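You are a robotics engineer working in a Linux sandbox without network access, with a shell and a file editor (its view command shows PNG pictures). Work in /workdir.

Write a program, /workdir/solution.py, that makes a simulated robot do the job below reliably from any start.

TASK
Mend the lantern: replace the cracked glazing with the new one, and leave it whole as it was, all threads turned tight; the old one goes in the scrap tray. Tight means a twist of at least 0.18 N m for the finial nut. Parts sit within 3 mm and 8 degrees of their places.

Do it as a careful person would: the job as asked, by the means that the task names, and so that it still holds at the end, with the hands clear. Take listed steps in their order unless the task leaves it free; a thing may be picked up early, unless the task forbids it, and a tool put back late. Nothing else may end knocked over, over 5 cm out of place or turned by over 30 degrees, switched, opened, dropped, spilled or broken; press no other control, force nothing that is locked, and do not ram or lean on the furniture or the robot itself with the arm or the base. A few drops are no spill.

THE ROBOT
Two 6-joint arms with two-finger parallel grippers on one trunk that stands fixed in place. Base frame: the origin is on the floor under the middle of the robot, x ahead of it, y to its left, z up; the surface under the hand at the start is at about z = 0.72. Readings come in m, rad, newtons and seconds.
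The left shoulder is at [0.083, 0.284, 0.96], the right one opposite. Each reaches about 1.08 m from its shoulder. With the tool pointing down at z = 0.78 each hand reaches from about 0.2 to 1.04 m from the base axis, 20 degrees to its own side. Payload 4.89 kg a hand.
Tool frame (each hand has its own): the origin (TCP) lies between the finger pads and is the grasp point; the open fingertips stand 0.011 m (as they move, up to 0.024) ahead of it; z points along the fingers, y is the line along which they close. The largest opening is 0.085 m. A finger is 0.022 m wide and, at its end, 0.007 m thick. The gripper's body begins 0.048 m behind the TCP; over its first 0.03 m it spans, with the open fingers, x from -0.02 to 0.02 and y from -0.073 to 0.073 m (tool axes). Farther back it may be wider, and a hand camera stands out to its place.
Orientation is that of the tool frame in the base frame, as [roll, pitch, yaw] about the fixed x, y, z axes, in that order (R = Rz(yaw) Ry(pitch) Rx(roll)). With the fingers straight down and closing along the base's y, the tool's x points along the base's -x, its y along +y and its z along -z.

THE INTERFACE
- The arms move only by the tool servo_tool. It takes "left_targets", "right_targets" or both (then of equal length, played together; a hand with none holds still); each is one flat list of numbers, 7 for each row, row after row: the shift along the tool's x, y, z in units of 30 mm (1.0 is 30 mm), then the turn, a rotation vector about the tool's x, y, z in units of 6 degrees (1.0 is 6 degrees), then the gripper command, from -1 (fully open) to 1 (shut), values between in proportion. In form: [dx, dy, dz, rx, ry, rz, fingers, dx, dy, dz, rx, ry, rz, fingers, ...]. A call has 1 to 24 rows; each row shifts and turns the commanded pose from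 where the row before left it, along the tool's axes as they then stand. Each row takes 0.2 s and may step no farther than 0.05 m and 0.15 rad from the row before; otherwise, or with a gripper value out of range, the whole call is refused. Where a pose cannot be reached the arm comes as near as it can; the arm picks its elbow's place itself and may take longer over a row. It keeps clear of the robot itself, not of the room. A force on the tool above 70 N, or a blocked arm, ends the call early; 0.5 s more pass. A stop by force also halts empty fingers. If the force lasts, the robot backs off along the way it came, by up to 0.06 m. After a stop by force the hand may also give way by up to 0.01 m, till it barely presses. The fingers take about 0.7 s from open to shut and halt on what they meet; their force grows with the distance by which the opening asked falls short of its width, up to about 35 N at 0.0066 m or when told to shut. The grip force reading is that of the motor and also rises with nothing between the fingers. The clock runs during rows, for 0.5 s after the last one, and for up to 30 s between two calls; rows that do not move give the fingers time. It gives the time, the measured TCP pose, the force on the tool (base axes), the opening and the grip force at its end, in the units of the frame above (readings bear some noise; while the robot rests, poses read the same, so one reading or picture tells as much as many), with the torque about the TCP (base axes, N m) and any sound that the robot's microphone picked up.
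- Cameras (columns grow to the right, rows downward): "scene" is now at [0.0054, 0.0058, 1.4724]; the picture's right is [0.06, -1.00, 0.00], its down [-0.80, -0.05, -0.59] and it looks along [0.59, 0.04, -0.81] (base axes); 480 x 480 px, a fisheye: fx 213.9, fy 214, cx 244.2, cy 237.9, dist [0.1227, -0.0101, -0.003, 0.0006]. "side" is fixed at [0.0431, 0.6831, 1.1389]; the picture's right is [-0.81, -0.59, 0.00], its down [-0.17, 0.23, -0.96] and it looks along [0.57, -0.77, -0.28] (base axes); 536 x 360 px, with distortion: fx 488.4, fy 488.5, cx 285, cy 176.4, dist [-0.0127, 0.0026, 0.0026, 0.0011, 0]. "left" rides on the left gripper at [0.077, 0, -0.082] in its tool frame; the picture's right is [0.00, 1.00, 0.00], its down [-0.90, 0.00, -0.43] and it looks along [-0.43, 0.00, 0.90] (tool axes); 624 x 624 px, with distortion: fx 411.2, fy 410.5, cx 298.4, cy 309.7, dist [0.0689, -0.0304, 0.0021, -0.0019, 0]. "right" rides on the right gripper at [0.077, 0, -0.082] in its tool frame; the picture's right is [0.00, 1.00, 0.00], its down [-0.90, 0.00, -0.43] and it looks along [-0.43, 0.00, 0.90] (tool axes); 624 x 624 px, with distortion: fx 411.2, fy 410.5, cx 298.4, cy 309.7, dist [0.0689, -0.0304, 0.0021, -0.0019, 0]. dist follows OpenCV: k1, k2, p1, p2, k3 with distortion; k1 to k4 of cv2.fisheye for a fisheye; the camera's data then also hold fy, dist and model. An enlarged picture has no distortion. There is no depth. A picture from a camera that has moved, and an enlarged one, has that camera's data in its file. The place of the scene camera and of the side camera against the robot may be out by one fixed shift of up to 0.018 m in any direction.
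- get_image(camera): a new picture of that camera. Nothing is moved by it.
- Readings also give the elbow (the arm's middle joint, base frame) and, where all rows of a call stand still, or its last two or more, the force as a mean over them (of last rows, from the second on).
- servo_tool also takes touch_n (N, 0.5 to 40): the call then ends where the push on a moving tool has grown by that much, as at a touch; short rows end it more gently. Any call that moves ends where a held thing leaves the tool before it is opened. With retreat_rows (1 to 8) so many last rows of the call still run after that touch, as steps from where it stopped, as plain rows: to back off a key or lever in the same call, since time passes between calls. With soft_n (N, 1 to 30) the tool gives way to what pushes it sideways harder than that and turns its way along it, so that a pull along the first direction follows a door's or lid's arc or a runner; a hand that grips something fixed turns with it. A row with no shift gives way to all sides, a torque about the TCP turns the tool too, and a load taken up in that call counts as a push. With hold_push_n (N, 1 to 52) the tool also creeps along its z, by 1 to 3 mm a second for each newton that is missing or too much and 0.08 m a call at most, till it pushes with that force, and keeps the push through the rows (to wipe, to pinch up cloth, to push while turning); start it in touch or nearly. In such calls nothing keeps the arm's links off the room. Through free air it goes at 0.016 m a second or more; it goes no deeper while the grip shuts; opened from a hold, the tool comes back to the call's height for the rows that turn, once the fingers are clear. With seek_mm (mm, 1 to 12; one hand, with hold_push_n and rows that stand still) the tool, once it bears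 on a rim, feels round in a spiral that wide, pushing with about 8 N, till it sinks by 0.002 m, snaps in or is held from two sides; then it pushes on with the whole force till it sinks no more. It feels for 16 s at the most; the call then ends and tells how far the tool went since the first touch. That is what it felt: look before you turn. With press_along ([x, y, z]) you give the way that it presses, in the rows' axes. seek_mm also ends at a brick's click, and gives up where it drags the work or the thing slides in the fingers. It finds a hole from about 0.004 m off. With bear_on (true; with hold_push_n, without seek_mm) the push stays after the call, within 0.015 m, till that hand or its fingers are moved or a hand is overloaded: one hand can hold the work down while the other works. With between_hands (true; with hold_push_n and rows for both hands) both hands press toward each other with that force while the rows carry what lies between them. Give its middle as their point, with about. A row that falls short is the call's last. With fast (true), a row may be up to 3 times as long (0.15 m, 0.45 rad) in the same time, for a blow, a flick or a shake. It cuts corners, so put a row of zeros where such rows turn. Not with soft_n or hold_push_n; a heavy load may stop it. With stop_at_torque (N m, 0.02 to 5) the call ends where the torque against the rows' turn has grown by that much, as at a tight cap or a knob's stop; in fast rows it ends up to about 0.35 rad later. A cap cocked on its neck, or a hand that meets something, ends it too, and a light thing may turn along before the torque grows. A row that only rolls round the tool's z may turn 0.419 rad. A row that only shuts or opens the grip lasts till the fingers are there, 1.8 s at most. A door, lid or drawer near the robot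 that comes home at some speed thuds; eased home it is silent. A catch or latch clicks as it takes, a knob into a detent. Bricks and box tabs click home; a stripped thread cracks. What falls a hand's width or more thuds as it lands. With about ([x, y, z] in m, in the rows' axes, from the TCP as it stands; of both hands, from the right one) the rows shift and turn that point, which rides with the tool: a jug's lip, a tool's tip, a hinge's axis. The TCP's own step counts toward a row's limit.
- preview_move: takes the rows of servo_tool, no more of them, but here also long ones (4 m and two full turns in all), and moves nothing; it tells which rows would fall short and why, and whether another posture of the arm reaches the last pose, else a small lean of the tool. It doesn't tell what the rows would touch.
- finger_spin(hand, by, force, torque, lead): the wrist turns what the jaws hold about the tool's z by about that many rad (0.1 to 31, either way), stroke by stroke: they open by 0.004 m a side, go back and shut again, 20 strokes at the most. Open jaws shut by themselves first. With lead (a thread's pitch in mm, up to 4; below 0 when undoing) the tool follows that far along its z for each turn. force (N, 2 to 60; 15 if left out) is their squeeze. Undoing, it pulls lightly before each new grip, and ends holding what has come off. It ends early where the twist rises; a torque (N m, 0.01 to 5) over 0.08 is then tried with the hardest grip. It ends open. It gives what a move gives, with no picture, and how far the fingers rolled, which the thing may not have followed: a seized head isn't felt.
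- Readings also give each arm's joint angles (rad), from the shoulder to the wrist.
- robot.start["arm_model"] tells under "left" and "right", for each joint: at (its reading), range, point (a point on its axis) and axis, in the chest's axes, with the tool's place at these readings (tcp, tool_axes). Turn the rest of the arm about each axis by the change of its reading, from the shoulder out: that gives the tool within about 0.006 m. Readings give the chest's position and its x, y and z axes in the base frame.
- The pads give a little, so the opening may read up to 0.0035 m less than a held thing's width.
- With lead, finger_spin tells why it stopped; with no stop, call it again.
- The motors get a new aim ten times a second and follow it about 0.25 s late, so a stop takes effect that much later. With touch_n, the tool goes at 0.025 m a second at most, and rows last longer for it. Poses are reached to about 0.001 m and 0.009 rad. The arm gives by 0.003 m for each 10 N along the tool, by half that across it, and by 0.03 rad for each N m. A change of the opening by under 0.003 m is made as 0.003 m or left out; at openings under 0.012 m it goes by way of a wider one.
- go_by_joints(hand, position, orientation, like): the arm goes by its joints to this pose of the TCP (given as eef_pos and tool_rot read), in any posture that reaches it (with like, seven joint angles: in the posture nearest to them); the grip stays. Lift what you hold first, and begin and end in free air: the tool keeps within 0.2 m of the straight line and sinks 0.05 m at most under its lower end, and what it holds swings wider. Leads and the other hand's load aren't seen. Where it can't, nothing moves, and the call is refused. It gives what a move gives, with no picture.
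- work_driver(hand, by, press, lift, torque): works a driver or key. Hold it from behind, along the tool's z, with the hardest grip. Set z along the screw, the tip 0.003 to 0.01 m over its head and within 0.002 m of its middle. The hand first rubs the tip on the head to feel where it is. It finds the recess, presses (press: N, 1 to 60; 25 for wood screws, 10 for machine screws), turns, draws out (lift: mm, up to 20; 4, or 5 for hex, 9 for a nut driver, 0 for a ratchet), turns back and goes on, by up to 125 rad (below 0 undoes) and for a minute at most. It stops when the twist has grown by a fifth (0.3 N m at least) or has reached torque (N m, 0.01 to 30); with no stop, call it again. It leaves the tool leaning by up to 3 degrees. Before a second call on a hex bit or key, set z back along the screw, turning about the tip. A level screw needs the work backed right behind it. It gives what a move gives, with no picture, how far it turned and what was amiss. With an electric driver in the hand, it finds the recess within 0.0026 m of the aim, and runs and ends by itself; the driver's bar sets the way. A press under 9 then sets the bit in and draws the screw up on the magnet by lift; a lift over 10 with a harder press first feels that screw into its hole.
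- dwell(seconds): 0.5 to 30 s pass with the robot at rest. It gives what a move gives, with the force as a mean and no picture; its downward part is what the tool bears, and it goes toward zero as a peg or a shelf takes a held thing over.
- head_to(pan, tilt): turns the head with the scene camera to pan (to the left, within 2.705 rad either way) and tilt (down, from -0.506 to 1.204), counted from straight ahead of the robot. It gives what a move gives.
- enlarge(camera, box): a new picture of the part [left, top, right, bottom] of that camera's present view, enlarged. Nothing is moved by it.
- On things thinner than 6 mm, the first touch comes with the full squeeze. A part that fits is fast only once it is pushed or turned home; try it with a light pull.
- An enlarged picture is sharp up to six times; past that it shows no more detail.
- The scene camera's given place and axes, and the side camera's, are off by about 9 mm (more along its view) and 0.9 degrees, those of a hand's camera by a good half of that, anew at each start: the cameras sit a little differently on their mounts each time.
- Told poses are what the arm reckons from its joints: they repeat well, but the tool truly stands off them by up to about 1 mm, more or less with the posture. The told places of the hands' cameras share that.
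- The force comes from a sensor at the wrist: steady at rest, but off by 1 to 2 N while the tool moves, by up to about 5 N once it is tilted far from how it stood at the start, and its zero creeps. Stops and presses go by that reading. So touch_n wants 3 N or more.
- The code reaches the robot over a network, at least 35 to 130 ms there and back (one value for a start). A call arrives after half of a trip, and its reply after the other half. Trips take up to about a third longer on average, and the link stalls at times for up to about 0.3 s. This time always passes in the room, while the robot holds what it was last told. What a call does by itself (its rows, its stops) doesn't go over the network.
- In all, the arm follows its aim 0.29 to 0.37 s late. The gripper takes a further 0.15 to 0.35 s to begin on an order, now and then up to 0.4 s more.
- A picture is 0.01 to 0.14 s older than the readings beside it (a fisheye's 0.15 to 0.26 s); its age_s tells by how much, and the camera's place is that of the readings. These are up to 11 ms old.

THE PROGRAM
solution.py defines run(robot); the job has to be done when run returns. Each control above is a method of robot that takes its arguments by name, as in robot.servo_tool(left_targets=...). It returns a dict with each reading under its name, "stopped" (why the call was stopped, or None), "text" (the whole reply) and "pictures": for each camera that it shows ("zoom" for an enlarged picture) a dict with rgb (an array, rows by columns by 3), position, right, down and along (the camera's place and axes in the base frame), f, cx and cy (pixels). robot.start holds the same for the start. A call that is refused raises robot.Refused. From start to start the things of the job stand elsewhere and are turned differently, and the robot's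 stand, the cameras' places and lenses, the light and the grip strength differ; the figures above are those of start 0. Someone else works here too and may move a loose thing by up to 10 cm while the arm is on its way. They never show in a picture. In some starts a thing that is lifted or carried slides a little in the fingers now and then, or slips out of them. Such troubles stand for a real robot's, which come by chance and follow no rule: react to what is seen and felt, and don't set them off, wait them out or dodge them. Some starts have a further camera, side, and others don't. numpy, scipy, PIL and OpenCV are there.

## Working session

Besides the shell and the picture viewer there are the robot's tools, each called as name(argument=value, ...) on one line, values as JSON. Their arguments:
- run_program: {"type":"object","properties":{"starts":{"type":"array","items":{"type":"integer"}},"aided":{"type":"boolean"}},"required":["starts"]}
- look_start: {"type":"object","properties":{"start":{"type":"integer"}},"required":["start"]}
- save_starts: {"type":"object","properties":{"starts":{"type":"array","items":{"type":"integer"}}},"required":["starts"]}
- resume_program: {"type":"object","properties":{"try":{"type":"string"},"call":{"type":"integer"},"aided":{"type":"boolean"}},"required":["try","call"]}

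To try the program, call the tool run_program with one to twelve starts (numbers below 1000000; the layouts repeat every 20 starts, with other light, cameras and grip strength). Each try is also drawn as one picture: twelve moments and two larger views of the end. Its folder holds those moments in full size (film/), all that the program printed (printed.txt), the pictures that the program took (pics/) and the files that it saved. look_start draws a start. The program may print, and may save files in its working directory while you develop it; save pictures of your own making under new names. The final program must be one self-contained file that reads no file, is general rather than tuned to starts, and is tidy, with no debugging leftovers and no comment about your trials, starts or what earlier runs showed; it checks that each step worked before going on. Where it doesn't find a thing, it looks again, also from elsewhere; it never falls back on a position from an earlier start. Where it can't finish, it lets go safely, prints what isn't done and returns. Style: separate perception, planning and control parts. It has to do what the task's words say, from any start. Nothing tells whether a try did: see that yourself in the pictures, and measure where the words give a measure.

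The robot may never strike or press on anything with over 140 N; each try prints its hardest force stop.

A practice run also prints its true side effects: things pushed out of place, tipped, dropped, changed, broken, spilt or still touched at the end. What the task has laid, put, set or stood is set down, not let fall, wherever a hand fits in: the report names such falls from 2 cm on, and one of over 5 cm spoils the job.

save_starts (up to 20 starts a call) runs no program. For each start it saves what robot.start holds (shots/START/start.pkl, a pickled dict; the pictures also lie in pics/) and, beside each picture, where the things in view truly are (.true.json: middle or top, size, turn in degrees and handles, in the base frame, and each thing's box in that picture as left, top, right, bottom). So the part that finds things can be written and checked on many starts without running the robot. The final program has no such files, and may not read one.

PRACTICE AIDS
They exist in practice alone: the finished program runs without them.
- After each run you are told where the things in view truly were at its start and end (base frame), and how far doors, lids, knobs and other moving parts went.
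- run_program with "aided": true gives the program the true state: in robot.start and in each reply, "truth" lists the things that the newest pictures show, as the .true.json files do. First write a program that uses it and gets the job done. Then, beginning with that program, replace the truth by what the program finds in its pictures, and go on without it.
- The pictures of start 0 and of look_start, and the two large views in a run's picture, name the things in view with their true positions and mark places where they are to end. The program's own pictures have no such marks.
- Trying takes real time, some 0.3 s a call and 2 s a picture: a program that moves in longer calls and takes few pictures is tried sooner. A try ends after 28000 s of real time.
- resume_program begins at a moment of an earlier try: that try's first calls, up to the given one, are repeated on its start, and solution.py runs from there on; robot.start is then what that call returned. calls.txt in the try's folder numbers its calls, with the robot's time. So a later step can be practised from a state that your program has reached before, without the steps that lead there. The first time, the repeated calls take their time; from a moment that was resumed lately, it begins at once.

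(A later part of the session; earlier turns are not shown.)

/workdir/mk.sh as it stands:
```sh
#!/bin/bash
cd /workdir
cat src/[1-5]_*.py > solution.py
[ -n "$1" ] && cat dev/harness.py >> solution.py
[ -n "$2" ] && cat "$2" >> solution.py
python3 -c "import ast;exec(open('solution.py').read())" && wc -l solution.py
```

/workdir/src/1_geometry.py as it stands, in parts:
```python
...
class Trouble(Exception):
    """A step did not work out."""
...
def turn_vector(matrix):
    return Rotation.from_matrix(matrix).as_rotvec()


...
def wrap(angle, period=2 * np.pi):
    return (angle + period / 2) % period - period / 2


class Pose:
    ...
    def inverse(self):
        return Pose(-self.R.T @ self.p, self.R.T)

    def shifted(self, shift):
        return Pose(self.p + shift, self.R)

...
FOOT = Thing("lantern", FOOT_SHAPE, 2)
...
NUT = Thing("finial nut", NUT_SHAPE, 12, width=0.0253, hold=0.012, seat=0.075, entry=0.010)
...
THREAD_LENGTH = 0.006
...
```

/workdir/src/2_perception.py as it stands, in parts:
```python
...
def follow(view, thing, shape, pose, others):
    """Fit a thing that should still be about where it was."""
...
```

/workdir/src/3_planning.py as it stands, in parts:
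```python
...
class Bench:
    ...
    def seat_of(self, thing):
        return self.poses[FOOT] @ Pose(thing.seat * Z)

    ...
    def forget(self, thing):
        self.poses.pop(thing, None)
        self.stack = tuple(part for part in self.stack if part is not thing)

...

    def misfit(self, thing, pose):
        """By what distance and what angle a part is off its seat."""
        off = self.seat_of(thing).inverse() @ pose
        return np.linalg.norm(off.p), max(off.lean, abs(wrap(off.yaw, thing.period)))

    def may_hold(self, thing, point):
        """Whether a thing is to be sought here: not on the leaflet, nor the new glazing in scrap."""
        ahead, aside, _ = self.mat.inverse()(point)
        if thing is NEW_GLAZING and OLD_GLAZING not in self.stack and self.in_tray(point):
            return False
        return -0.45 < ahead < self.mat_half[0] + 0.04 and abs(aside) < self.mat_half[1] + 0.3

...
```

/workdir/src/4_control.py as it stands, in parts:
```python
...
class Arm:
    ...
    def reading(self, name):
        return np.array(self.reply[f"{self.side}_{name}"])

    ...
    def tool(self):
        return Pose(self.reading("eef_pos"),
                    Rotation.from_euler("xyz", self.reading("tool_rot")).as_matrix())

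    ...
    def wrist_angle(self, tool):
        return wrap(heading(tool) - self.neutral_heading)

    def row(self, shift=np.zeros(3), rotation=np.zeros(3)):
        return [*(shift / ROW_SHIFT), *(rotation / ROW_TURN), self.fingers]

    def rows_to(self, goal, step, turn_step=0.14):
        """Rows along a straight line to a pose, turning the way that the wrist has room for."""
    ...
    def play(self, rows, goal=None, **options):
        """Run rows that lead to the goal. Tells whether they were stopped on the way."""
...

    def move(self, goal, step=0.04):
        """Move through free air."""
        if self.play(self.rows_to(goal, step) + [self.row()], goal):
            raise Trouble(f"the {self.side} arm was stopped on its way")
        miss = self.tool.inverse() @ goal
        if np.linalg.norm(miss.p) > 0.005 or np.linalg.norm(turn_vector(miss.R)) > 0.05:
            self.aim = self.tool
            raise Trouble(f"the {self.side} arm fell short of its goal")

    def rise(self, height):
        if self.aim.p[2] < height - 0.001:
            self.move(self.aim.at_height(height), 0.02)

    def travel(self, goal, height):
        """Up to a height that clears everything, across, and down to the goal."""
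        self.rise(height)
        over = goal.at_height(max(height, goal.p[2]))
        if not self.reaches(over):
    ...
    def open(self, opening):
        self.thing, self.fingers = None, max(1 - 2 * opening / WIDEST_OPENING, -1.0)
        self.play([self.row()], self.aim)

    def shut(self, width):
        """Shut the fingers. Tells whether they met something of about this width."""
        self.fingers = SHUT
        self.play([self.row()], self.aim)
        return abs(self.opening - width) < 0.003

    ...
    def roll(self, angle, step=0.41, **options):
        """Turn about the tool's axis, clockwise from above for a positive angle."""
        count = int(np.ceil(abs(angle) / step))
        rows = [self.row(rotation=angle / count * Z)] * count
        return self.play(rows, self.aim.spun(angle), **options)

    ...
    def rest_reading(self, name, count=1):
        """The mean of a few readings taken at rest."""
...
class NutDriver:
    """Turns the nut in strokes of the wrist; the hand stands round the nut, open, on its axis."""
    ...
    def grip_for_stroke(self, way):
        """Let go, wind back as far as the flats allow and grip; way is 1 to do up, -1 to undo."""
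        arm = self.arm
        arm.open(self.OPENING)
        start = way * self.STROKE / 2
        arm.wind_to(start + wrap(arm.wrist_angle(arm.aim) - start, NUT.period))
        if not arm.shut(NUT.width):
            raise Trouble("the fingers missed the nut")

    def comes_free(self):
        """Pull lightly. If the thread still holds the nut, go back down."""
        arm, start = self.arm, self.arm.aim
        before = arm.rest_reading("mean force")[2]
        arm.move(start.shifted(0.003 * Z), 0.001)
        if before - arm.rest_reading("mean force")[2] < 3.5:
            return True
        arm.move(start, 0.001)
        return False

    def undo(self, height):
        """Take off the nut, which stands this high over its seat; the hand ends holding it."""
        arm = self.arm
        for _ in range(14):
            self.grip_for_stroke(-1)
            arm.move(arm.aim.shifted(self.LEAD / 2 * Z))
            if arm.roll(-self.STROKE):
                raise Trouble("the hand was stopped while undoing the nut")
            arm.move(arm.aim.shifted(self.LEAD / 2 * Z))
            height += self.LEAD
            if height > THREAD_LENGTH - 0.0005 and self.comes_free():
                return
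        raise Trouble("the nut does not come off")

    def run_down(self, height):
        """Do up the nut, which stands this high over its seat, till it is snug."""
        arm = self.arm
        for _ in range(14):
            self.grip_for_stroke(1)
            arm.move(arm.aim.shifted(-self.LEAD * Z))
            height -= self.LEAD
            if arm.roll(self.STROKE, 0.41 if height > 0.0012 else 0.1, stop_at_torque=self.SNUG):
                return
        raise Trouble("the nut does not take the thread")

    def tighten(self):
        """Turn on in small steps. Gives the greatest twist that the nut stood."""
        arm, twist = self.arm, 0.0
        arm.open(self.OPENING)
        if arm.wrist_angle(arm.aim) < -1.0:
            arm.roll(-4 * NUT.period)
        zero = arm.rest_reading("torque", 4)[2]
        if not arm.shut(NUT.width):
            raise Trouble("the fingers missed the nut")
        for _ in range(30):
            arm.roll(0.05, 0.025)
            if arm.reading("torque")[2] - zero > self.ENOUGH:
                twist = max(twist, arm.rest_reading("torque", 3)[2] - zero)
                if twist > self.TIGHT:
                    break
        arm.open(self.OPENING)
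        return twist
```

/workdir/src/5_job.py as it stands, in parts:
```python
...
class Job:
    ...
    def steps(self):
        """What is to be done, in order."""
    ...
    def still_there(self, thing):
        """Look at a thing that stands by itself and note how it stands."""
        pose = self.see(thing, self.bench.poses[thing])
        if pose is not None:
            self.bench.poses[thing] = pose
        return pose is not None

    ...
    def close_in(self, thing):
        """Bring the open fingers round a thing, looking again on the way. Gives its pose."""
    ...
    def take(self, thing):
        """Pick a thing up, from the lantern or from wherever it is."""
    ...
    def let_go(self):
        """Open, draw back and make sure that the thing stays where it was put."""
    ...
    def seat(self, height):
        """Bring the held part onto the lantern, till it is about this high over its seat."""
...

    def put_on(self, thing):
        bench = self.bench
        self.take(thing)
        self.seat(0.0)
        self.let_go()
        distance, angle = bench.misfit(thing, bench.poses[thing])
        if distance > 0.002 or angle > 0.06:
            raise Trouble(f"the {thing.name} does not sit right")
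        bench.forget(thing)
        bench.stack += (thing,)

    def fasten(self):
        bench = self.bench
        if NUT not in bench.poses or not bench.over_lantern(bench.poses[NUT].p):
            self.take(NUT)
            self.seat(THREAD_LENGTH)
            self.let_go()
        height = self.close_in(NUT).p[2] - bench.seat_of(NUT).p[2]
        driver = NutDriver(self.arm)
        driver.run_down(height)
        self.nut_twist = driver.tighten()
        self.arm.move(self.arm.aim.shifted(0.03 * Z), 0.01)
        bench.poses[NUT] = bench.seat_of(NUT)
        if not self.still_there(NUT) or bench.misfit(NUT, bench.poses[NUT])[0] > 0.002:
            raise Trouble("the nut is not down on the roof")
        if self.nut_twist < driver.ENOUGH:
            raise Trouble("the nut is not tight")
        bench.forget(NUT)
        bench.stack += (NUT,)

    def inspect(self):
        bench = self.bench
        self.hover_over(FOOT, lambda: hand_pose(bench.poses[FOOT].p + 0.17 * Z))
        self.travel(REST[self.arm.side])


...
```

```bash
cd /workdir && ls runs | tail -8 && grep -n "tighten\|run_down" runs/014_start0/out.txt | cut -c1-150 | head -60
```

```text
011_start9
012_start0
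013_start0
013_start18
014_start0
014_start18
014_start25
014_start46
97:   c296 t378.8 roll<run_down<fasten [0.4911, 0.0503, 0.8922] F[1.8, 2.6, -0.7] T0.02 w0.0252  
98:   c301 t390.3 roll<run_down<fasten [0.4909, 0.0497, 0.891] F[0.8, 2.9, -0.8] T0.01 w0.0252  
99:   c306 t402.3 roll<run_down<fasten [0.4909, 0.0496, 0.89] F[1.0, -1.0, -0.2] T0.02 w0.0252  
100:   c311 t413.9 roll<run_down<fasten [0.4908, 0.0494, 0.8894] F[1.0, -0.7, -0.9] T-0.04 w0.0252  
101:   c316 t424.7 roll<run_down<fasten [0.4909, 0.0493, 0.8884] F[0.4, -0.6, -0.6] T0.02 w0.0252  
102:   c321 t435.7 roll<run_down<fasten [0.4907, 0.0496, 0.8875] F[0.5, -1.3, -0.9] T0.02 w0.0252  
103:   c326 t449.6 roll<run_down<fasten [0.4906, 0.0495, 0.8871] F[1.1, -0.7, -1.3] T0.01 w0.0252  
104:   c327 t455.1 roll<run_down<fasten [0.4908, 0.0495, 0.8869] F[0.7, -0.5, -0.8] T0.0 w0.0252  
105:   c328 t456.9 roll<run_down<fasten [0.4908, 0.0495, 0.8869] F[0.6, -0.3, -0.1] T0.01 w0.0252  
106:   c333 t466.7 roll<run_down<fasten [0.4909, 0.0494, 0.8868] F[0.8, -0.6, -0.2] T-0.11 w0.0252 stopped in row 8 (right hand): the torque grew by t
107:   c334 t468.0 open<tighten<fasten [0.4909, 0.0494, 0.8868] F[0.8, -0.7, -0.7] T-0.01 w0.0416  
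108:   c339 t474.5 shut<tighten<fasten [0.4909, 0.0494, 0.8868] F[0.8, -0.7, -0.8] T-0.01 w0.0252  
109:   c340 t475.7 roll<tighten<fasten [0.4909, 0.0494, 0.8868] F[0.5, -0.1, -0.8] T0.14 w0.0252  
110:   c341 t476.9 roll<tighten<fasten [0.4909, 0.0494, 0.8868] F[0.7, -0.2, -0.9] T0.18 w0.0252  
111:   c342 t478.0 roll<tighten<fasten [0.4909, 0.0494, 0.8868] F[-0.2, -1.0, -0.4] T0.22 w0.0252  
112:   c343 t479.2 roll<tighten<fasten [0.4908, 0.0494, 0.8868] F[0.8, -0.7, -0.1] T0.26 w0.0252  
113:   c347 t483.5 roll<tighten<fasten [0.4908, 0.0494, 0.8868] F[0.0, -0.7, -0.6] T0.29 w0.0252  
114:   c351 t487.9 roll<tighten<fasten [0.4908, 0.0495, 0.8868] F[0.4, -0.2, -1.1] T0.35 w0.0252  
115:   c355 t492.2 roll<tighten<fasten [0.4907, 0.0495, 0.8868] F[0.7, 0.3, -1.2] T0.36 w0.0252  
116:   c359 t496.6 roll<tighten<fasten [0.4907, 0.0496, 0.8868] F[0.4, -0.8, -0.3] T0.38 w0.0252  
117:   c363 t500.9 roll<tighten<fasten [0.4907, 0.0496, 0.8868] F[-0.4, -0.5, -0.9] T0.44 w0.0256  
118:   c367 t505.3 roll<tighten<fasten [0.4907, 0.0497, 0.8868] F[0.3, -1.3, -0.2] T0.39 w0.0256  
119:   c371 t509.8 roll<tighten<fasten [0.4906, 0.0498, 0.8867] F[0.2, -1.6, -1.1] T0.35 w0.0256  
120:   c375 t514.1 roll<tighten<fasten [0.4906, 0.0498, 0.8867] F[0.1, -1.2, -0.9] T0.35 w0.026  
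121:   c379 t518.5 roll<tighten<fasten [0.4906, 0.0499, 0.8867] F[-0.4, -1.2, -1.1] T0.31 w0.026  
122:   c383 t522.8 roll<tighten<fasten [0.4907, 0.0496, 0.8867] F[0.4, -0.6, -1.0] T0.25 w0.026  
123:   c387 t527.2 roll<tighten<fasten [0.4907, 0.0496, 0.8867] F[-0.4, -0.5, -0.6] T0.24 w0.026  
124:   c391 t531.6 roll<tighten<fasten [0.4907, 0.0497, 0.8867] F[0.7, -1.1, -0.9] T0.19 w0.026  
125:   c392 t532.7 roll<tighten<fasten [0.4908, 0.0497, 0.8867] F[0.5, -1.9, -0.2] T0.15 w0.0256  
126:   c393 t533.9 roll<tighten<fasten [0.4908, 0.0497, 0.8867] F[-0.3, -1.0, -0.4] T0.06 w0.0256  
127:   c394 t535.0 roll<tighten<fasten [0.4908, 0.0497, 0.8867] F[0.5, -0.9, -0.9] T0.19 w0.0252  
128:   c395 t536.2 roll<tighten<fasten [0.4908, 0.0498, 0.8867] F[0.4, -0.5, -0.8] T0.34 w0.0252  
129:   c399 t540.8 roll<tighten<fasten [0.4908, 0.0498, 0.8867] F[0.5, -0.6, -1.4] T0.45 w0.0252  
130:   c403 t545.1 roll<tighten<fasten [0.4909, 0.0499, 0.8867] F[-0.4, -1.0, -0.8] T0.44 w0.0256  
131:   c407 t549.5 roll<tighten<fasten [0.4909, 0.05, 0.8866] F[1.0, -1.5, -0.6] T0.37 w0.0256  
132:   c411 t553.8 roll<tighten<fasten [0.4908, 0.0496, 0.8866] F[-0.4, -1.8, -0.7] T0.33 w0.026  
133:   c415 t558.1 roll<tighten<fasten [0.4909, 0.0498, 0.8866] F[0.8, -1.2, -0.7] T0.3 w0.026  
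134:   c419 t562.5 roll<tighten<fasten [0.4909, 0.0498, 0.8866] F[0.1, -0.9, -0.5] T0.25 w0.026  
135:   c423 t566.9 roll<tighten<fasten [0.4909, 0.0498, 0.8866] F[-0.4, -1.7, -1.1] T0.22 w0.026  
136:   c424 t568.0 roll<tighten<fasten [0.4909, 0.0498, 0.8866] F[-0.1, -1.9, -1.0] T0.17 w0.026  
137:   c425 t569.2 roll<tighten<fasten [0.491, 0.0498, 0.8866] F[0.2, -1.7, -0.7] T0.13 w0.0256  
138:   c426 t570.3 roll<tighten<fasten [0.491, 0.0498, 0.8866] F[0.3, -1.0, -1.2] T0.05 w0.0256  
139:   c427 t571.7 open<tighten<fasten [0.491, 0.0498, 0.8866] F[0.3, -1.0, -1.2] T-0.02 w0.0416  
```

```bash
cd /workdir && for s in 18 25 46; do echo == $s; grep "tighten" runs/014_start$s/out.txt | head -16| sed 's/.*\] T/T/' | tr '\n' ' '; echo; done; ls runs/014_start0; tail -30 runs/014_start0/printed.txt | cut -c1-250
```

```text
== 18
T0.0 w0.0416   T-0.01 w0.0252   T0.14 w0.0252   T0.19 w0.0252   T0.19 w0.0252   T0.26 w0.0252   T0.31 w0.0252   T0.36 w0.0252   T0.4 w0.0252   T0.4 w0.0252   T0.43 w0.0255   T0.34 w0.0255   T0.36 w0.0255   T0.34 w0.026   T0.25 w0.026   T0.26 w0.026   
== 25
T0.01 w0.0411   T0.0 w0.0253   T0.17 w0.0253   T0.19 w0.0253   T0.24 w0.0253   T0.31 w0.0253   T0.35 w0.0253   T0.35 w0.0253   T0.42 w0.0253   T0.44 w0.0253   T0.51 w0.0255   T0.52 w0.0255   T0.44 w0.0255   T0.4 w0.0255   T0.33 w0.026   T0.3 w0.026   
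== 46
T-0.01 w0.0416   T0.0 w0.0252   T0.11 w0.0252   T0.15 w0.0252   T0.19 w0.0252   T0.22 w0.0252   T0.25 w0.0252   T0.28 w0.0252   T0.35 w0.0252   T0.36 w0.0252   T0.4 w0.0256   T0.43 w0.0256   T0.34 w0.0256   T0.31 w0.026   T0.31 w0.026   T0.24 w0.026   
calls.txt
film
film.png
log.pkl
out.txt
pics
printed.txt
solution.py
Trouble: the right arm fell short of its goal.
p75 c438 see lantern [still_there<hover_over] q0.82 [491.5  49.4 798.7] lean 0.1 yaw -1.3 err [ 0.5 -0.6 -0.3] tilt 0
The lantern is mended; its nut stood a twist of 0.27 N m.
```

```bash
cd /workdir && grep -h "lag" runs/014_*/out.txt | cut -c1-110 | head -40; sed -n 1,96p runs/014_start46/out.txt | grep -v lag | cut -c1-170
```

```text
   lag set_down<park [ 0.2 -0.5 -0.1] [-1.9 -3.5 -1.4]
   lag let_go<set_down [-0.  -0.  -0.3] [0. 0. 0.]
   lag set_down<park [ 0.1 -0.1  0.7] [ 4.8 -2.4  7.6]
   lag let_go<set_down [0.2 0.4 0.3] [-1. -8.  0.]
   lag set_down<scrap [-0.5  1.2 -0.1] [-3.8 -1.7  3. ]
   lag let_go<set_down [ 0.1 -0.2  0.6] [-1.  2.  0.]
   lag seat<put_on [ 0.  -0.2  0.7] [1.7 1.3 3. ]
   lag seat<put_on [-0.2 -0.5  1.2] [ 0.2 -2.9 -1.6]
   lag seat<put_on [ 0.1 -1.3 -0.2] [ 1.  -3.3 -2.6]
   lag seat<put_on [ 0.3 -0.9  0.4] [ 1.1 -5.4 -3.6]
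   lag seat<fasten [-0.7  0.   0.1] [-0.1 -4.4  2.4]
   lag seat<fasten [-0.2  0.1 -0.1] [ 1.1 -7.7  5.9]
   lag set_down<park [ 0.5 -1.4  0.5] [ 2.  -0.3 -1.8]
   lag let_go<set_down [ 0.2  0.5 -0.1] [0. 0. 0.]
   lag set_down<park [ 0.5  1.2 -0.6] [-3.5 -0.8 -3.5]
   lag let_go<set_down [0.8 0.1 0.1] [0.  0.  9.2]
   lag set_down<scrap [ 2.8 -0.6 -0.7] [ 2.6 -0.4  2.7]
   lag let_go<set_down [0.4 0.2 0.6] [-0.  0.  2.]
   lag seat<put_on [-0.2 -0.5  1. ] [ 5.7 -1.   3.7]
   lag seat<put_on [ 0.  -0.8  1.1] [ 4.4 -2.6 -4.3]
   lag seat<put_on [-0.   0.5 -0.6] [2.7 5.3 3.1]
   lag seat<put_on [ 0.2  0.3 -0.8] [ 2.7  2.4 -0.6]
   lag seat<fasten [1.  0.3 0.6] [-4.2  5.3 -0.9]
   lag seat<fasten [0.6 0.1 0.9] [-4.7  7.8  0.2]
   lag set_down<park [ 1.6 -1.   0.4] [ 0.7 -5.1  0.3]
   lag let_go<set_down [0.1 0.4 0.1] [-9.2 -0.1  0. ]
   lag set_down<park [-0.5  1.4  1.2] [-7.8  0.6 -7.9]
   lag let_go<set_down [0.1 0.6 0.3] [0. 0. 0.]
   lag set_down<scrap [-0.2  0.2 -0.1] [-1.2  0.2  4.1]
   lag let_go<set_down [ 0.5 -0.1 -0. ] [0. 0. 0.]
   lag seat<put_on [ 1.9  1.5 -1.6] [ 0.6 -2.8  8.5]
   lag seat<put_on [ 1.6  1.3 -1.4] [ 5.4 -2.5  9. ]
   lag seat<put_on [-1.3  0.3  1.9] [2.4 3.3 0.3]
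   lag seat<put_on [-1.1  0.3  2. ] [ 1.9 -1.9  4.8]
   lag seat<fasten [0.6 0.5 0.1] [-0.5 -3.   5.3]
   lag seat<fasten [-0.5  0.5  0.4] [-1.2  0.8 -0.4]
   lag set_down<park [ 1.  -1.2 -0.5] [-0.5  4.6  1.1]
   lag let_go<set_down [-0.2 -0.1  0.1] [0. 0. 0.]
   lag set_down<park [-0.1  0.3  0.5] [ 0.5  0.4 -3.6]
   lag let_go<set_down [1.5 0.3 0.3] [0. 0. 0.]
p3 c17 scan lantern q0.84 [692.5  49.6 787.1] lean 0.1 yaw -0.4 err [  2.5  -0.4 -11.9] tilt 0 cpu 7.0
calibrated right [ -0.9   0.5 -12.6] [689.6  50.  798.8] lean 0.0 yaw -0.2 err [-0.4 -0.  -0.2] tilt 0
p11 c52 scan scrap tray q0.77 [ 690.7 -117.3  739.8] lean 0.0 yaw 0.2 err [ 0.7 -2.3 -0.2] tilt 0 cpu 0.1
p13 c57 scan new glazing q0.95 [692.3 250.  757.3] lean 0.3 yaw 36.1 err [ 0.3 -0.   0.3] tilt 0 cpu 0.8
p14 c61 see lantern [still_there<hover_over] q0.82 [689.6  49.9 798.6] lean 0.0 yaw -0.1 err [-0.4 -0.1 -0.4] tilt 0
p15 c66 see finial nut [close_in<take] q0.87 [689.1  49.8 874.6] lean 0.3 yaw -14.9 err [-0.9 -0.2  0.6] tilt 0
p16 c68 see finial nut [close_in<take] q0.84 [689.3  49.9 874.1] lean 0.2 yaw -14.5 err [-0.7 -0.1  0.1] tilt 0
   c73 t80.8 roll<undo<take [0.6892, 0.0505, 0.8879] F[3.2, 0.2, 0.1] T-0.03 w0.0252  
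   c79 t92.4 roll<undo<take [0.6894, 0.0502, 0.8892] F[3.0, -0.3, 2.3] T-0.05 w0.0252  
   c85 t104.8 roll<undo<take [0.689, 0.0504, 0.8901] F[3.1, 0.2, 1.7] T-0.04 w0.0252  
   c91 t117.2 roll<undo<take [0.6889, 0.0505, 0.8907] F[4.1, -0.2, 1.8] T-0.03 w0.0252  
   c97 t129.0 roll<undo<take [0.6889, 0.0504, 0.8915] F[0.5, -0.4, 2.5] T-0.03 w0.0252  
   c103 t141.4 roll<undo<take [0.6889, 0.0506, 0.8919] F[0.5, 0.2, 0.9] T-0.04 w0.0252  
   c106 t145.4 move<comes_free<undo [0.6889, 0.0506, 0.892] F[0.8, 0.7, -7.7] T0.01 w0.0252  
   c113 t159.0 roll<undo<take [0.6884, 0.0506, 0.8929] F[-0.4, -0.3, 0.8] T-0.02 w0.0252  
   c116 t163.0 move<comes_free<undo [0.6884, 0.0506, 0.8929] F[-0.4, 0.1, -8.0] T0.01 w0.0252  
   c123 t176.5 roll<undo<take [0.6886, 0.0506, 0.8933] F[0.1, 0.3, 0.4] T0.0 w0.0252  
p17 c130 hold finial nut [take<put_aside] q0.84 [-0.7  0.5 13.8] lean 0.2 at [687.7  50.6 940.3] err [-0.3 -0.4 -0.7] tilt 0
p18 c135 hold finial nut [set_down<park] q0.87 [ 0.8 -0.3 13.6] lean 0.1 at [804.2 -37.9 804.1] err [-0.8  0.1  0.1] tilt 0
   c136 t198.4 probe<lower<set_down [0.8072, -0.0378, 0.7573] F[-0.1, 0.4, 1.9] T0.01 w0.0252 stopped in row 22 (right hand): the force on the tool changed by as much as 
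p19 c137 hold finial nut [lower<set_down] q0.89 [ 1.1 -0.1 12.8] lean 0.3 at [806.1 -37.9 744.5] err [-0.9  0.1  0.5] tilt 0
lower finial nut [set_down] off [ 0.1 -0.1  0.7]
p20 c140 see finial nut [still_there<let_go] q0.88 [806.1 -38.  744.9] lean 0.3 yaw -0.2 err [-0.9 -0.   0.9] tilt 0
p21 c145 see lantern [still_there<hover_over] q0.80 [688.   50.4 798.5] lean 0.0 yaw -0.1 err [-1.  -0.6 -0.5] tilt 0
p22 c150 see roof [close_in<take] q0.71 [688.4  50.7 845.8] lean 0.1 yaw -0.1 err [-0.6 -0.3 -0.2] tilt 0
p23 c152 see roof [close_in<take] q0.75 [688.5  50.3 845.8] lean 0.0 yaw -0.1 err [-0.5 -0.7 -0.2] tilt 0
p24 c156 hold roof [take<put_aside] q0.72 [-0.6 -0.5 10.7] lean 0.1 at [688.1  49.5 942.1] err [ 0.1 -0.5  0.1] tilt 0
p25 c161 hold roof [set_down<park] q0.75 [-0.5 -0.3 10.5] lean 0.0 at [ 804.9 -147.3  802.4] err [-0.1 -0.3  0.4] tilt 0
   c162 t232.2 probe<lower<set_down [0.8053, -0.1472, 0.7525] F[0.2, 0.4, 1.8] T-0.01 w0.056 stopped in row 22 (right hand): the force on the tool changed by as much as w
p26 c163 hold roof [lower<set_down] q0.74 [-0.2 -0.1 10.6] lean 0.0 at [ 805.4 -147.4  741.9] err [-0.6 -0.4 -0.1] tilt 0
lower roof [set_down] off [-0.3  0.5  0.1]
p27 c166 see roof [still_there<let_go] q0.74 [ 805.3 -147.3  741.9] lean 0.1 yaw -0.3 err [-0.7 -0.3 -0.1] tilt 0
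p28 c171 see lantern [still_there<hover_over] q0.88 [688.2  50.3 798.8] lean 0.1 yaw -0.1 err [-0.8 -0.7 -0.2] tilt 0
p29 c176 see cracked glazing [close_in<take] q0.96 [688.3  50.2 810.7] lean 0.0 yaw 0.2 err [-0.7  0.2 -0.3] tilt 0
p30 c178 see cracked glazing [close_in<take] q0.91 [688.3  50.3 811. ] lean 0.0 yaw 0.2 err [-0.7  0.3 -0. ] tilt 0
p31 c182 hold cracked glazing [take<scrap] q0.83 [-0.5 -0.1 21.5] lean 0.1 at [687.8  50.8 931.6] err [-0.2 -0.2 -0.4] tilt 0
p32 c186 see scrap tray [still_there<hover_over] q0.83 [ 691.5 -114.6  739.8] lean 0.0 yaw -0.2 err [ 2.5  0.4 -0.2] tilt 0
p33 c188 hold cracked glazing [set_down<scrap] q0.86 [-0.7 -0.3 21.4] lean 0.1 at [ 692.6 -114.5  821.1] err [-0.4 -0.5  0.1] tilt 0
   c189 t265.1 probe<lower<set_down [0.69, -0.1141, 0.7825] F[0.0, 0.6, 1.7] T0.0 w0.05 stopped in row 22 (right hand): the force on the tool changed by as much as was as
p34 c190 hold cracked glazing [lower<set_down] q0.91 [-0.6 -0.1 21.6] lean 0.0 at [ 690.6 -114.2  760.9] err [-0.4 -0.2 -0.1] tilt 0
lower cracked glazing [set_down] off [-0.9  0.4  0.2]
p35 c193 see cracked glazing [still_there<let_go] q0.91 [ 690.6 -114.1  760.6] lean 0.0 yaw -0.2 err [-0.4 -0.1 -0.4] tilt 0
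p36 c194 see scrap tray [still_there<scrap] q0.91 [ 693.  -114.8  739.8] lean 0.0 yaw -0.2 err [ 4.   0.2 -0.2] tilt 0
p37 c200 see lantern [still_there<hover_over] q0.83 [688.   56.8 811.6] lean 0.0 yaw -0.1 err [-1.   5.8 12.6] tilt 0
calibrated left [-6.3 -3.1 13. ] [688.3  50.1 797.7] lean 0.0 yaw -0.5 err [-0.7 -0.9 -1.3] tilt 0
p44 c222 see new glazing [still_there<hover_over] q0.84 [691.1 249.9 756.1] lean 0.1 yaw 35.7 err [-0.9 -0.1 -0.9] tilt 0
p45 c227 see new glazing [close_in<take] q0.88 [691.4 249.5 755.7] lean 0.0 yaw -24.4 err [-0.6 -0.5 -1.3] tilt 0
p46 c229 see new glazing [close_in<take] q0.86 [691.4 249.5 755.5] lean 0.2 yaw -24.4 err [-0.6 -0.5 -1.5] tilt 0
p47 c233 hold new glazing [take<put_on] q0.90 [-1.3 -0.8 20.9] lean 0.3 at [690.6 248.  931.3] err [-0.4 -1.  -0.7] tilt 0
p48 c237 see lantern [still_there<hover_over] q0.84 [688.3  50.  797.9] lean 0.0 yaw -0.5 err [-0.7 -1.  -1.1] tilt 0
p49 c238 hold new glazing [seat<put_on] q0.86 [-1.  -1.2 21.4] lean 0.3 at [685.3  49.5 929.9] err [ 0.3 -0.5 -1.1] tilt 0
p50 c240 see lantern [still_there<seat] q0.73 [688.3  50.1 797.7] lean 0.0 yaw -0.5 err [-0.7 -0.9 -1.3] tilt 0
p51 c241 hold new glazing [seat<put_on] q0.80 [-0.9 -0.9 21.4] lean 0.4 at [688.7  50.2 826.4] err [-0.3 -0.8 -1.6] tilt 0
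p52 c243 see lantern [still_there<seat] q0.68 [688.3  50.2 797.9] lean 0.0 yaw -0.5 err [-0.7 -0.8 -1.1] tilt 0
   c244 t327.9 probe<lower<seat [0.6875, 0.051, 0.8307] F[0.3, -0.3, 0.7] T0.0 w0.05 stopped in row 7 (left hand): the force on the tool changed by as much as was asked; 
p53 c245 hold new glazing [lower<seat] q0.79 [-0.8 -0.8 20.8] lean 0.4 at [688.5  50.4 809.9] err [-0.5 -0.6 -1.1] tilt 0
lower new glazing [seat] off [ 0.1  0.2 -0. ]
p54 c248 see new glazing [still_there<let_go] q0.95 [688.4  50.  809.6] lean 0.2 yaw -0.2 err [-0.6 -1.  -1.4] tilt 0
p55 c255 see roof [still_there<hover_over] q0.71 [ 805.1 -147.   742.5] lean 0.1 yaw -0.3 err [-0.9  0.   0.5] tilt 0
p56 c260 see roof [close_in<take] q0.74 [ 805.3 -147.3  742.1] lean 0.1 yaw -0.3 err [-0.7 -0.3  0.1] tilt 0
p57 c262 see roof [close_in<take] q0.73 [ 805.4 -147.2  742. ] lean 0.1 yaw -0.3 err [-0.6 -0.2 -0. ] tilt 0
p58 c266 hold roof [take<put_on] q0.74 [-1.2  0.2 12.2] lean 0.2 at [ 805.2 -147.   941.6] err [ 0.2 -0.  -0.4] tilt 0
p59 c270 see lantern [still_there<hover_over] q0.88 [688.1  50.6 799.1] lean 0.0 yaw -0.1 err [-0.9 -0.4  0.1] tilt 0
p60 c271 hold roof [seat<put_on] q0.72 [-1.4 -0.4 11.8] lean 0.2 at [687.3  50.5 941.3] err [0.3 0.5 0.3] tilt 0
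p61 c273 see lantern [still_there<seat] q0.87 [688.1  50.4 799. ] lean 0.0 yaw -0.1 err [-0.9 -0.6 -0. ] tilt 0
p62 c274 hold roof [seat<put_on] q0.73 [-1.2 -0.2 11.6] lean 0.2 at [688.2  50.2 892.4] err [ 0.2  0.2 -0.6] tilt 0
p63 c276 see lantern [still_there<seat] q0.86 [688.2  50.4 798.8] lean 0.0 yaw -0.1 err [-0.8 -0.6 -0.2] tilt 0
   c277 t371.1 probe<lower<seat [0.6871, 0.0506, 0.8578] F[0.2, 0.0, 1.6] T0.01 w0.056 stopped in row 17 (right hand): the force on the tool changed by as much as was ask
p64 c278 hold roof [lower<seat] q0.71 [-1.3 -0.2 11.9] lean 0.3 at [688.5  50.4 845.9] err [-0.5 -0.6 -0.1] tilt 0
lower roof [seat] off [0.3 0.  0.1]
p65 c281 see roof [still_there<let_go] q0.72 [688.4  50.4 845.8] lean 0.1 yaw 0.1 err [-0.6 -0.6 -0.2] tilt 0
p66 c286 see finial nut [still_there<hover_over] q0.90 [805.9 -38.  746.3] lean 0.2 yaw -0.4 err [-1.1  0.   2.3] tilt 0
p67 c291 see finial nut [close_in<take] q0.88 [806.2 -38.  744.8] lean 0.2 yaw -0.2 err [-0.8 -0.   0.8] tilt 0
p68 c293 see finial nut [close_in<take] q0.92 [806.1 -38.  744.6] lean 0.3 yaw 0.1 err [-0.9  0.   0.6] tilt 0
p69 c297 hold finial nut [take<fasten] q0.84 [-0.4 -0.2 13.2] lean 0.4 at [806.5 -38.  940.3] err [-0.5 -0.   0.3] tilt 0
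p70 c301 see lantern [still_there<hover_over] q0.80 [688.4  50.6 798.8] lean 0.0 yaw -0.0 err [-0.6 -0.4 -0.2] tilt 0
p71 c302 hold finial nut [seat<fasten] q0.84 [-0.5 -0.3 13.1] lean 0.4 at [688.4  50.8 940.2] err [-0.6 -0.2  0.2] tilt 0
p72 c304 see lantern [still_there<seat] q0.82 [688.3  50.5 799. ] lean 0.0 yaw -0.1 err [-0.7 -0.5 -0. ] tilt 0
p73 c305 hold finial nut [seat<fasten] q0.79 [-0.1 -0.1 12.9] lean 0.2 at [687.9  50.8 893.6] err [-1.1 -0.2  0.6] tilt 0
p74 c307 see lantern [still_there<seat] q0.82 [688.2  50.6 799. ] lean 0.0 yaw -0.1 err [-0.8 -0.4  0. ] tilt 0
   c308 t403.0 probe<lower<seat [0.688, 0.0507, 0.8927] F[-0.2, -0.4, 1.5] T0.0 w0.0252 stopped in row 7 (right hand): the force on the tool changed by as much as was ask
p75 c309 hold finial nut [lower<seat] q0.81 [ 0.1 -0.2 12.5] lean 0.2 at [687.9  50.5 880.2] err [-1.1 -0.5  0.2] tilt 0
lower finial nut [seat] off [-0.4 -0.1  0.1]
p76 c312 see finial nut [still_there<let_go] q0.92 [687.6  50.5 880.4] lean 0.1 yaw 0.1 err [-1.4 -0.5  0.4] tilt 0
```

```bash
cd /workdir && cat > dev/ed.py <<'EOF'
import glob
def _find(a):
    hits=[f for f in sorted(glob.glob('/workdir/src/[1-5]_*.py')) if a in open(f).read()]
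    assert len(hits)==1 and open(hits[0]).read().count(a)==1,(a,hits)
    return hits[0]
def sub(a,b):
    f=_find(a); s=open(f).read(); open(f,'w').write(s.replace(a,b))
def between(a,z,b):
    f=_find(a); s=open(f).read(); i=s.index(a); j=s.index(z,i+len(a)) if z else len(s); open(f,'w').write(s[:i]+b+s[j:])
EOF
cat > /tmp/e1.py <<'EOF'
import sys; sys.path.insert(0,'/workdir/dev')
from ed import *
between('    def move(self, goal, step=0.04):','    def rise(', '''    def move(self, goal, step=0.04):
        """Move through free air, and once more if the goal was missed."""
        for slack in (0.0018, 0.005):
            if self.play(self.rows_to(goal, step) + [self.row()], goal):
                raise Trouble(f"the {self.side} arm was stopped on its way")
            miss = self.tool.inverse() @ goal
            if np.linalg.norm(miss.p) < slack and np.linalg.norm(turn_vector(miss.R)) < 8 * slack:
                return
            self.aim = self.tool
        raise Trouble(f"the {self.side} arm fell short of its goal")

    def strain(self, height):
        """Raise or lower the commanded pose a little, whether or not the hand can follow."""
        goal = self.aim.shifted(height * Z)
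        self.play(self.rows_to(goal, 0.001) + [self.row()], goal)

''')
between('        arm, start = self.arm, self.arm.aim\n        before','    def undo','''        arm = self.arm
        before = arm.rest_reading("mean force")[2]
        arm.strain(0.003)
        if before - arm.rest_reading("mean force")[2] < 3.5:
            return True
        arm.strain(-0.003)
        return False

''')
sub('''            arm.move(arm.aim.shifted(self.LEAD / 2 * Z))
            if arm.roll''','''            arm.strain(self.LEAD / 2)
            if arm.roll''')
sub('''            arm.move(arm.aim.shifted(self.LEAD / 2 * Z))
            height''','''            arm.strain(self.LEAD / 2)
            height''')
sub('arm.move(arm.aim.shifted(-self.LEAD * Z))','arm.strain(-self.LEAD)')
between('    def tighten(self):',None,'''    def tighten(self):
        """Turn on in small steps. Gives the greatest twist that the nut stood."""
        arm, readings, twist = self.arm, [], 0.0
        arm.open(self.OPENING)
        if arm.wrist_angle(arm.aim) < -1.0:
            arm.roll(-4 * NUT.period)
        zero = arm.rest_reading("torque", 4)[2]
        if not arm.shut(NUT.width):
            raise Trouble("the fingers missed the nut")
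        across_flats = arm.opening
        for _ in range(30):
            arm.roll(0.05, 0.025)
            readings.append(arm.reading("torque")[2] - zero)
            twist = max(twist, sum(readings[-2:]) / 2)
            slipping = arm.opening > across_flats + 0.0006
            if twist > (self.ENOUGH if slipping else self.TIGHT):
                break
        arm.open(self.OPENING)
        return twist
''')
between('    def misfit(self, thing, pose):','    def may_hold','''    def is_seated(self, thing):
        """Whether a part was last seen on its seat. The nut may be turned in any way."""
        off = self.seat_of(thing).inverse() @ self.poses[thing]
        twisted = thing is not NUT and abs(wrap(off.yaw, thing.period)) > 0.06
        return np.linalg.norm(off.p) < 0.002 and off.lean < 0.06 and not twisted

''')
between('    def put_on(self, thing):','    def inspect','''    def put_on(self, thing):
        self.take(thing)
        self.seat(0.0)
        self.let_go()
        self.confirm_seated(thing)

    def fasten(self):
        bench = self.bench
        self.take(NUT)
        self.seat(THREAD_LENGTH)
        self.let_go()
        height = self.close_in(NUT).p[2] - bench.seat_of(NUT).p[2]
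        driver = NutDriver(self.arm)
        driver.run_down(height)
        self.nut_twist = driver.tighten()
        self.arm.move(self.arm.aim.shifted(0.045 * Z), 0.01)
        if self.nut_twist < driver.ENOUGH:
            raise Trouble("the nut is not tight")
        self.confirm_seated(NUT)

    def confirm_seated(self, thing):
        bench = self.bench
        if not (self.still_there(FOOT) and self.still_there(thing) and bench.is_seated(thing)):
            raise Trouble(f"the {thing.name} does not sit right")
        bench.forget(thing)
        bench.stack += (thing,)

''')
EOF
python3 /tmp/e1.py && ./mk.sh dev
```

```text
1349 solution.py
```

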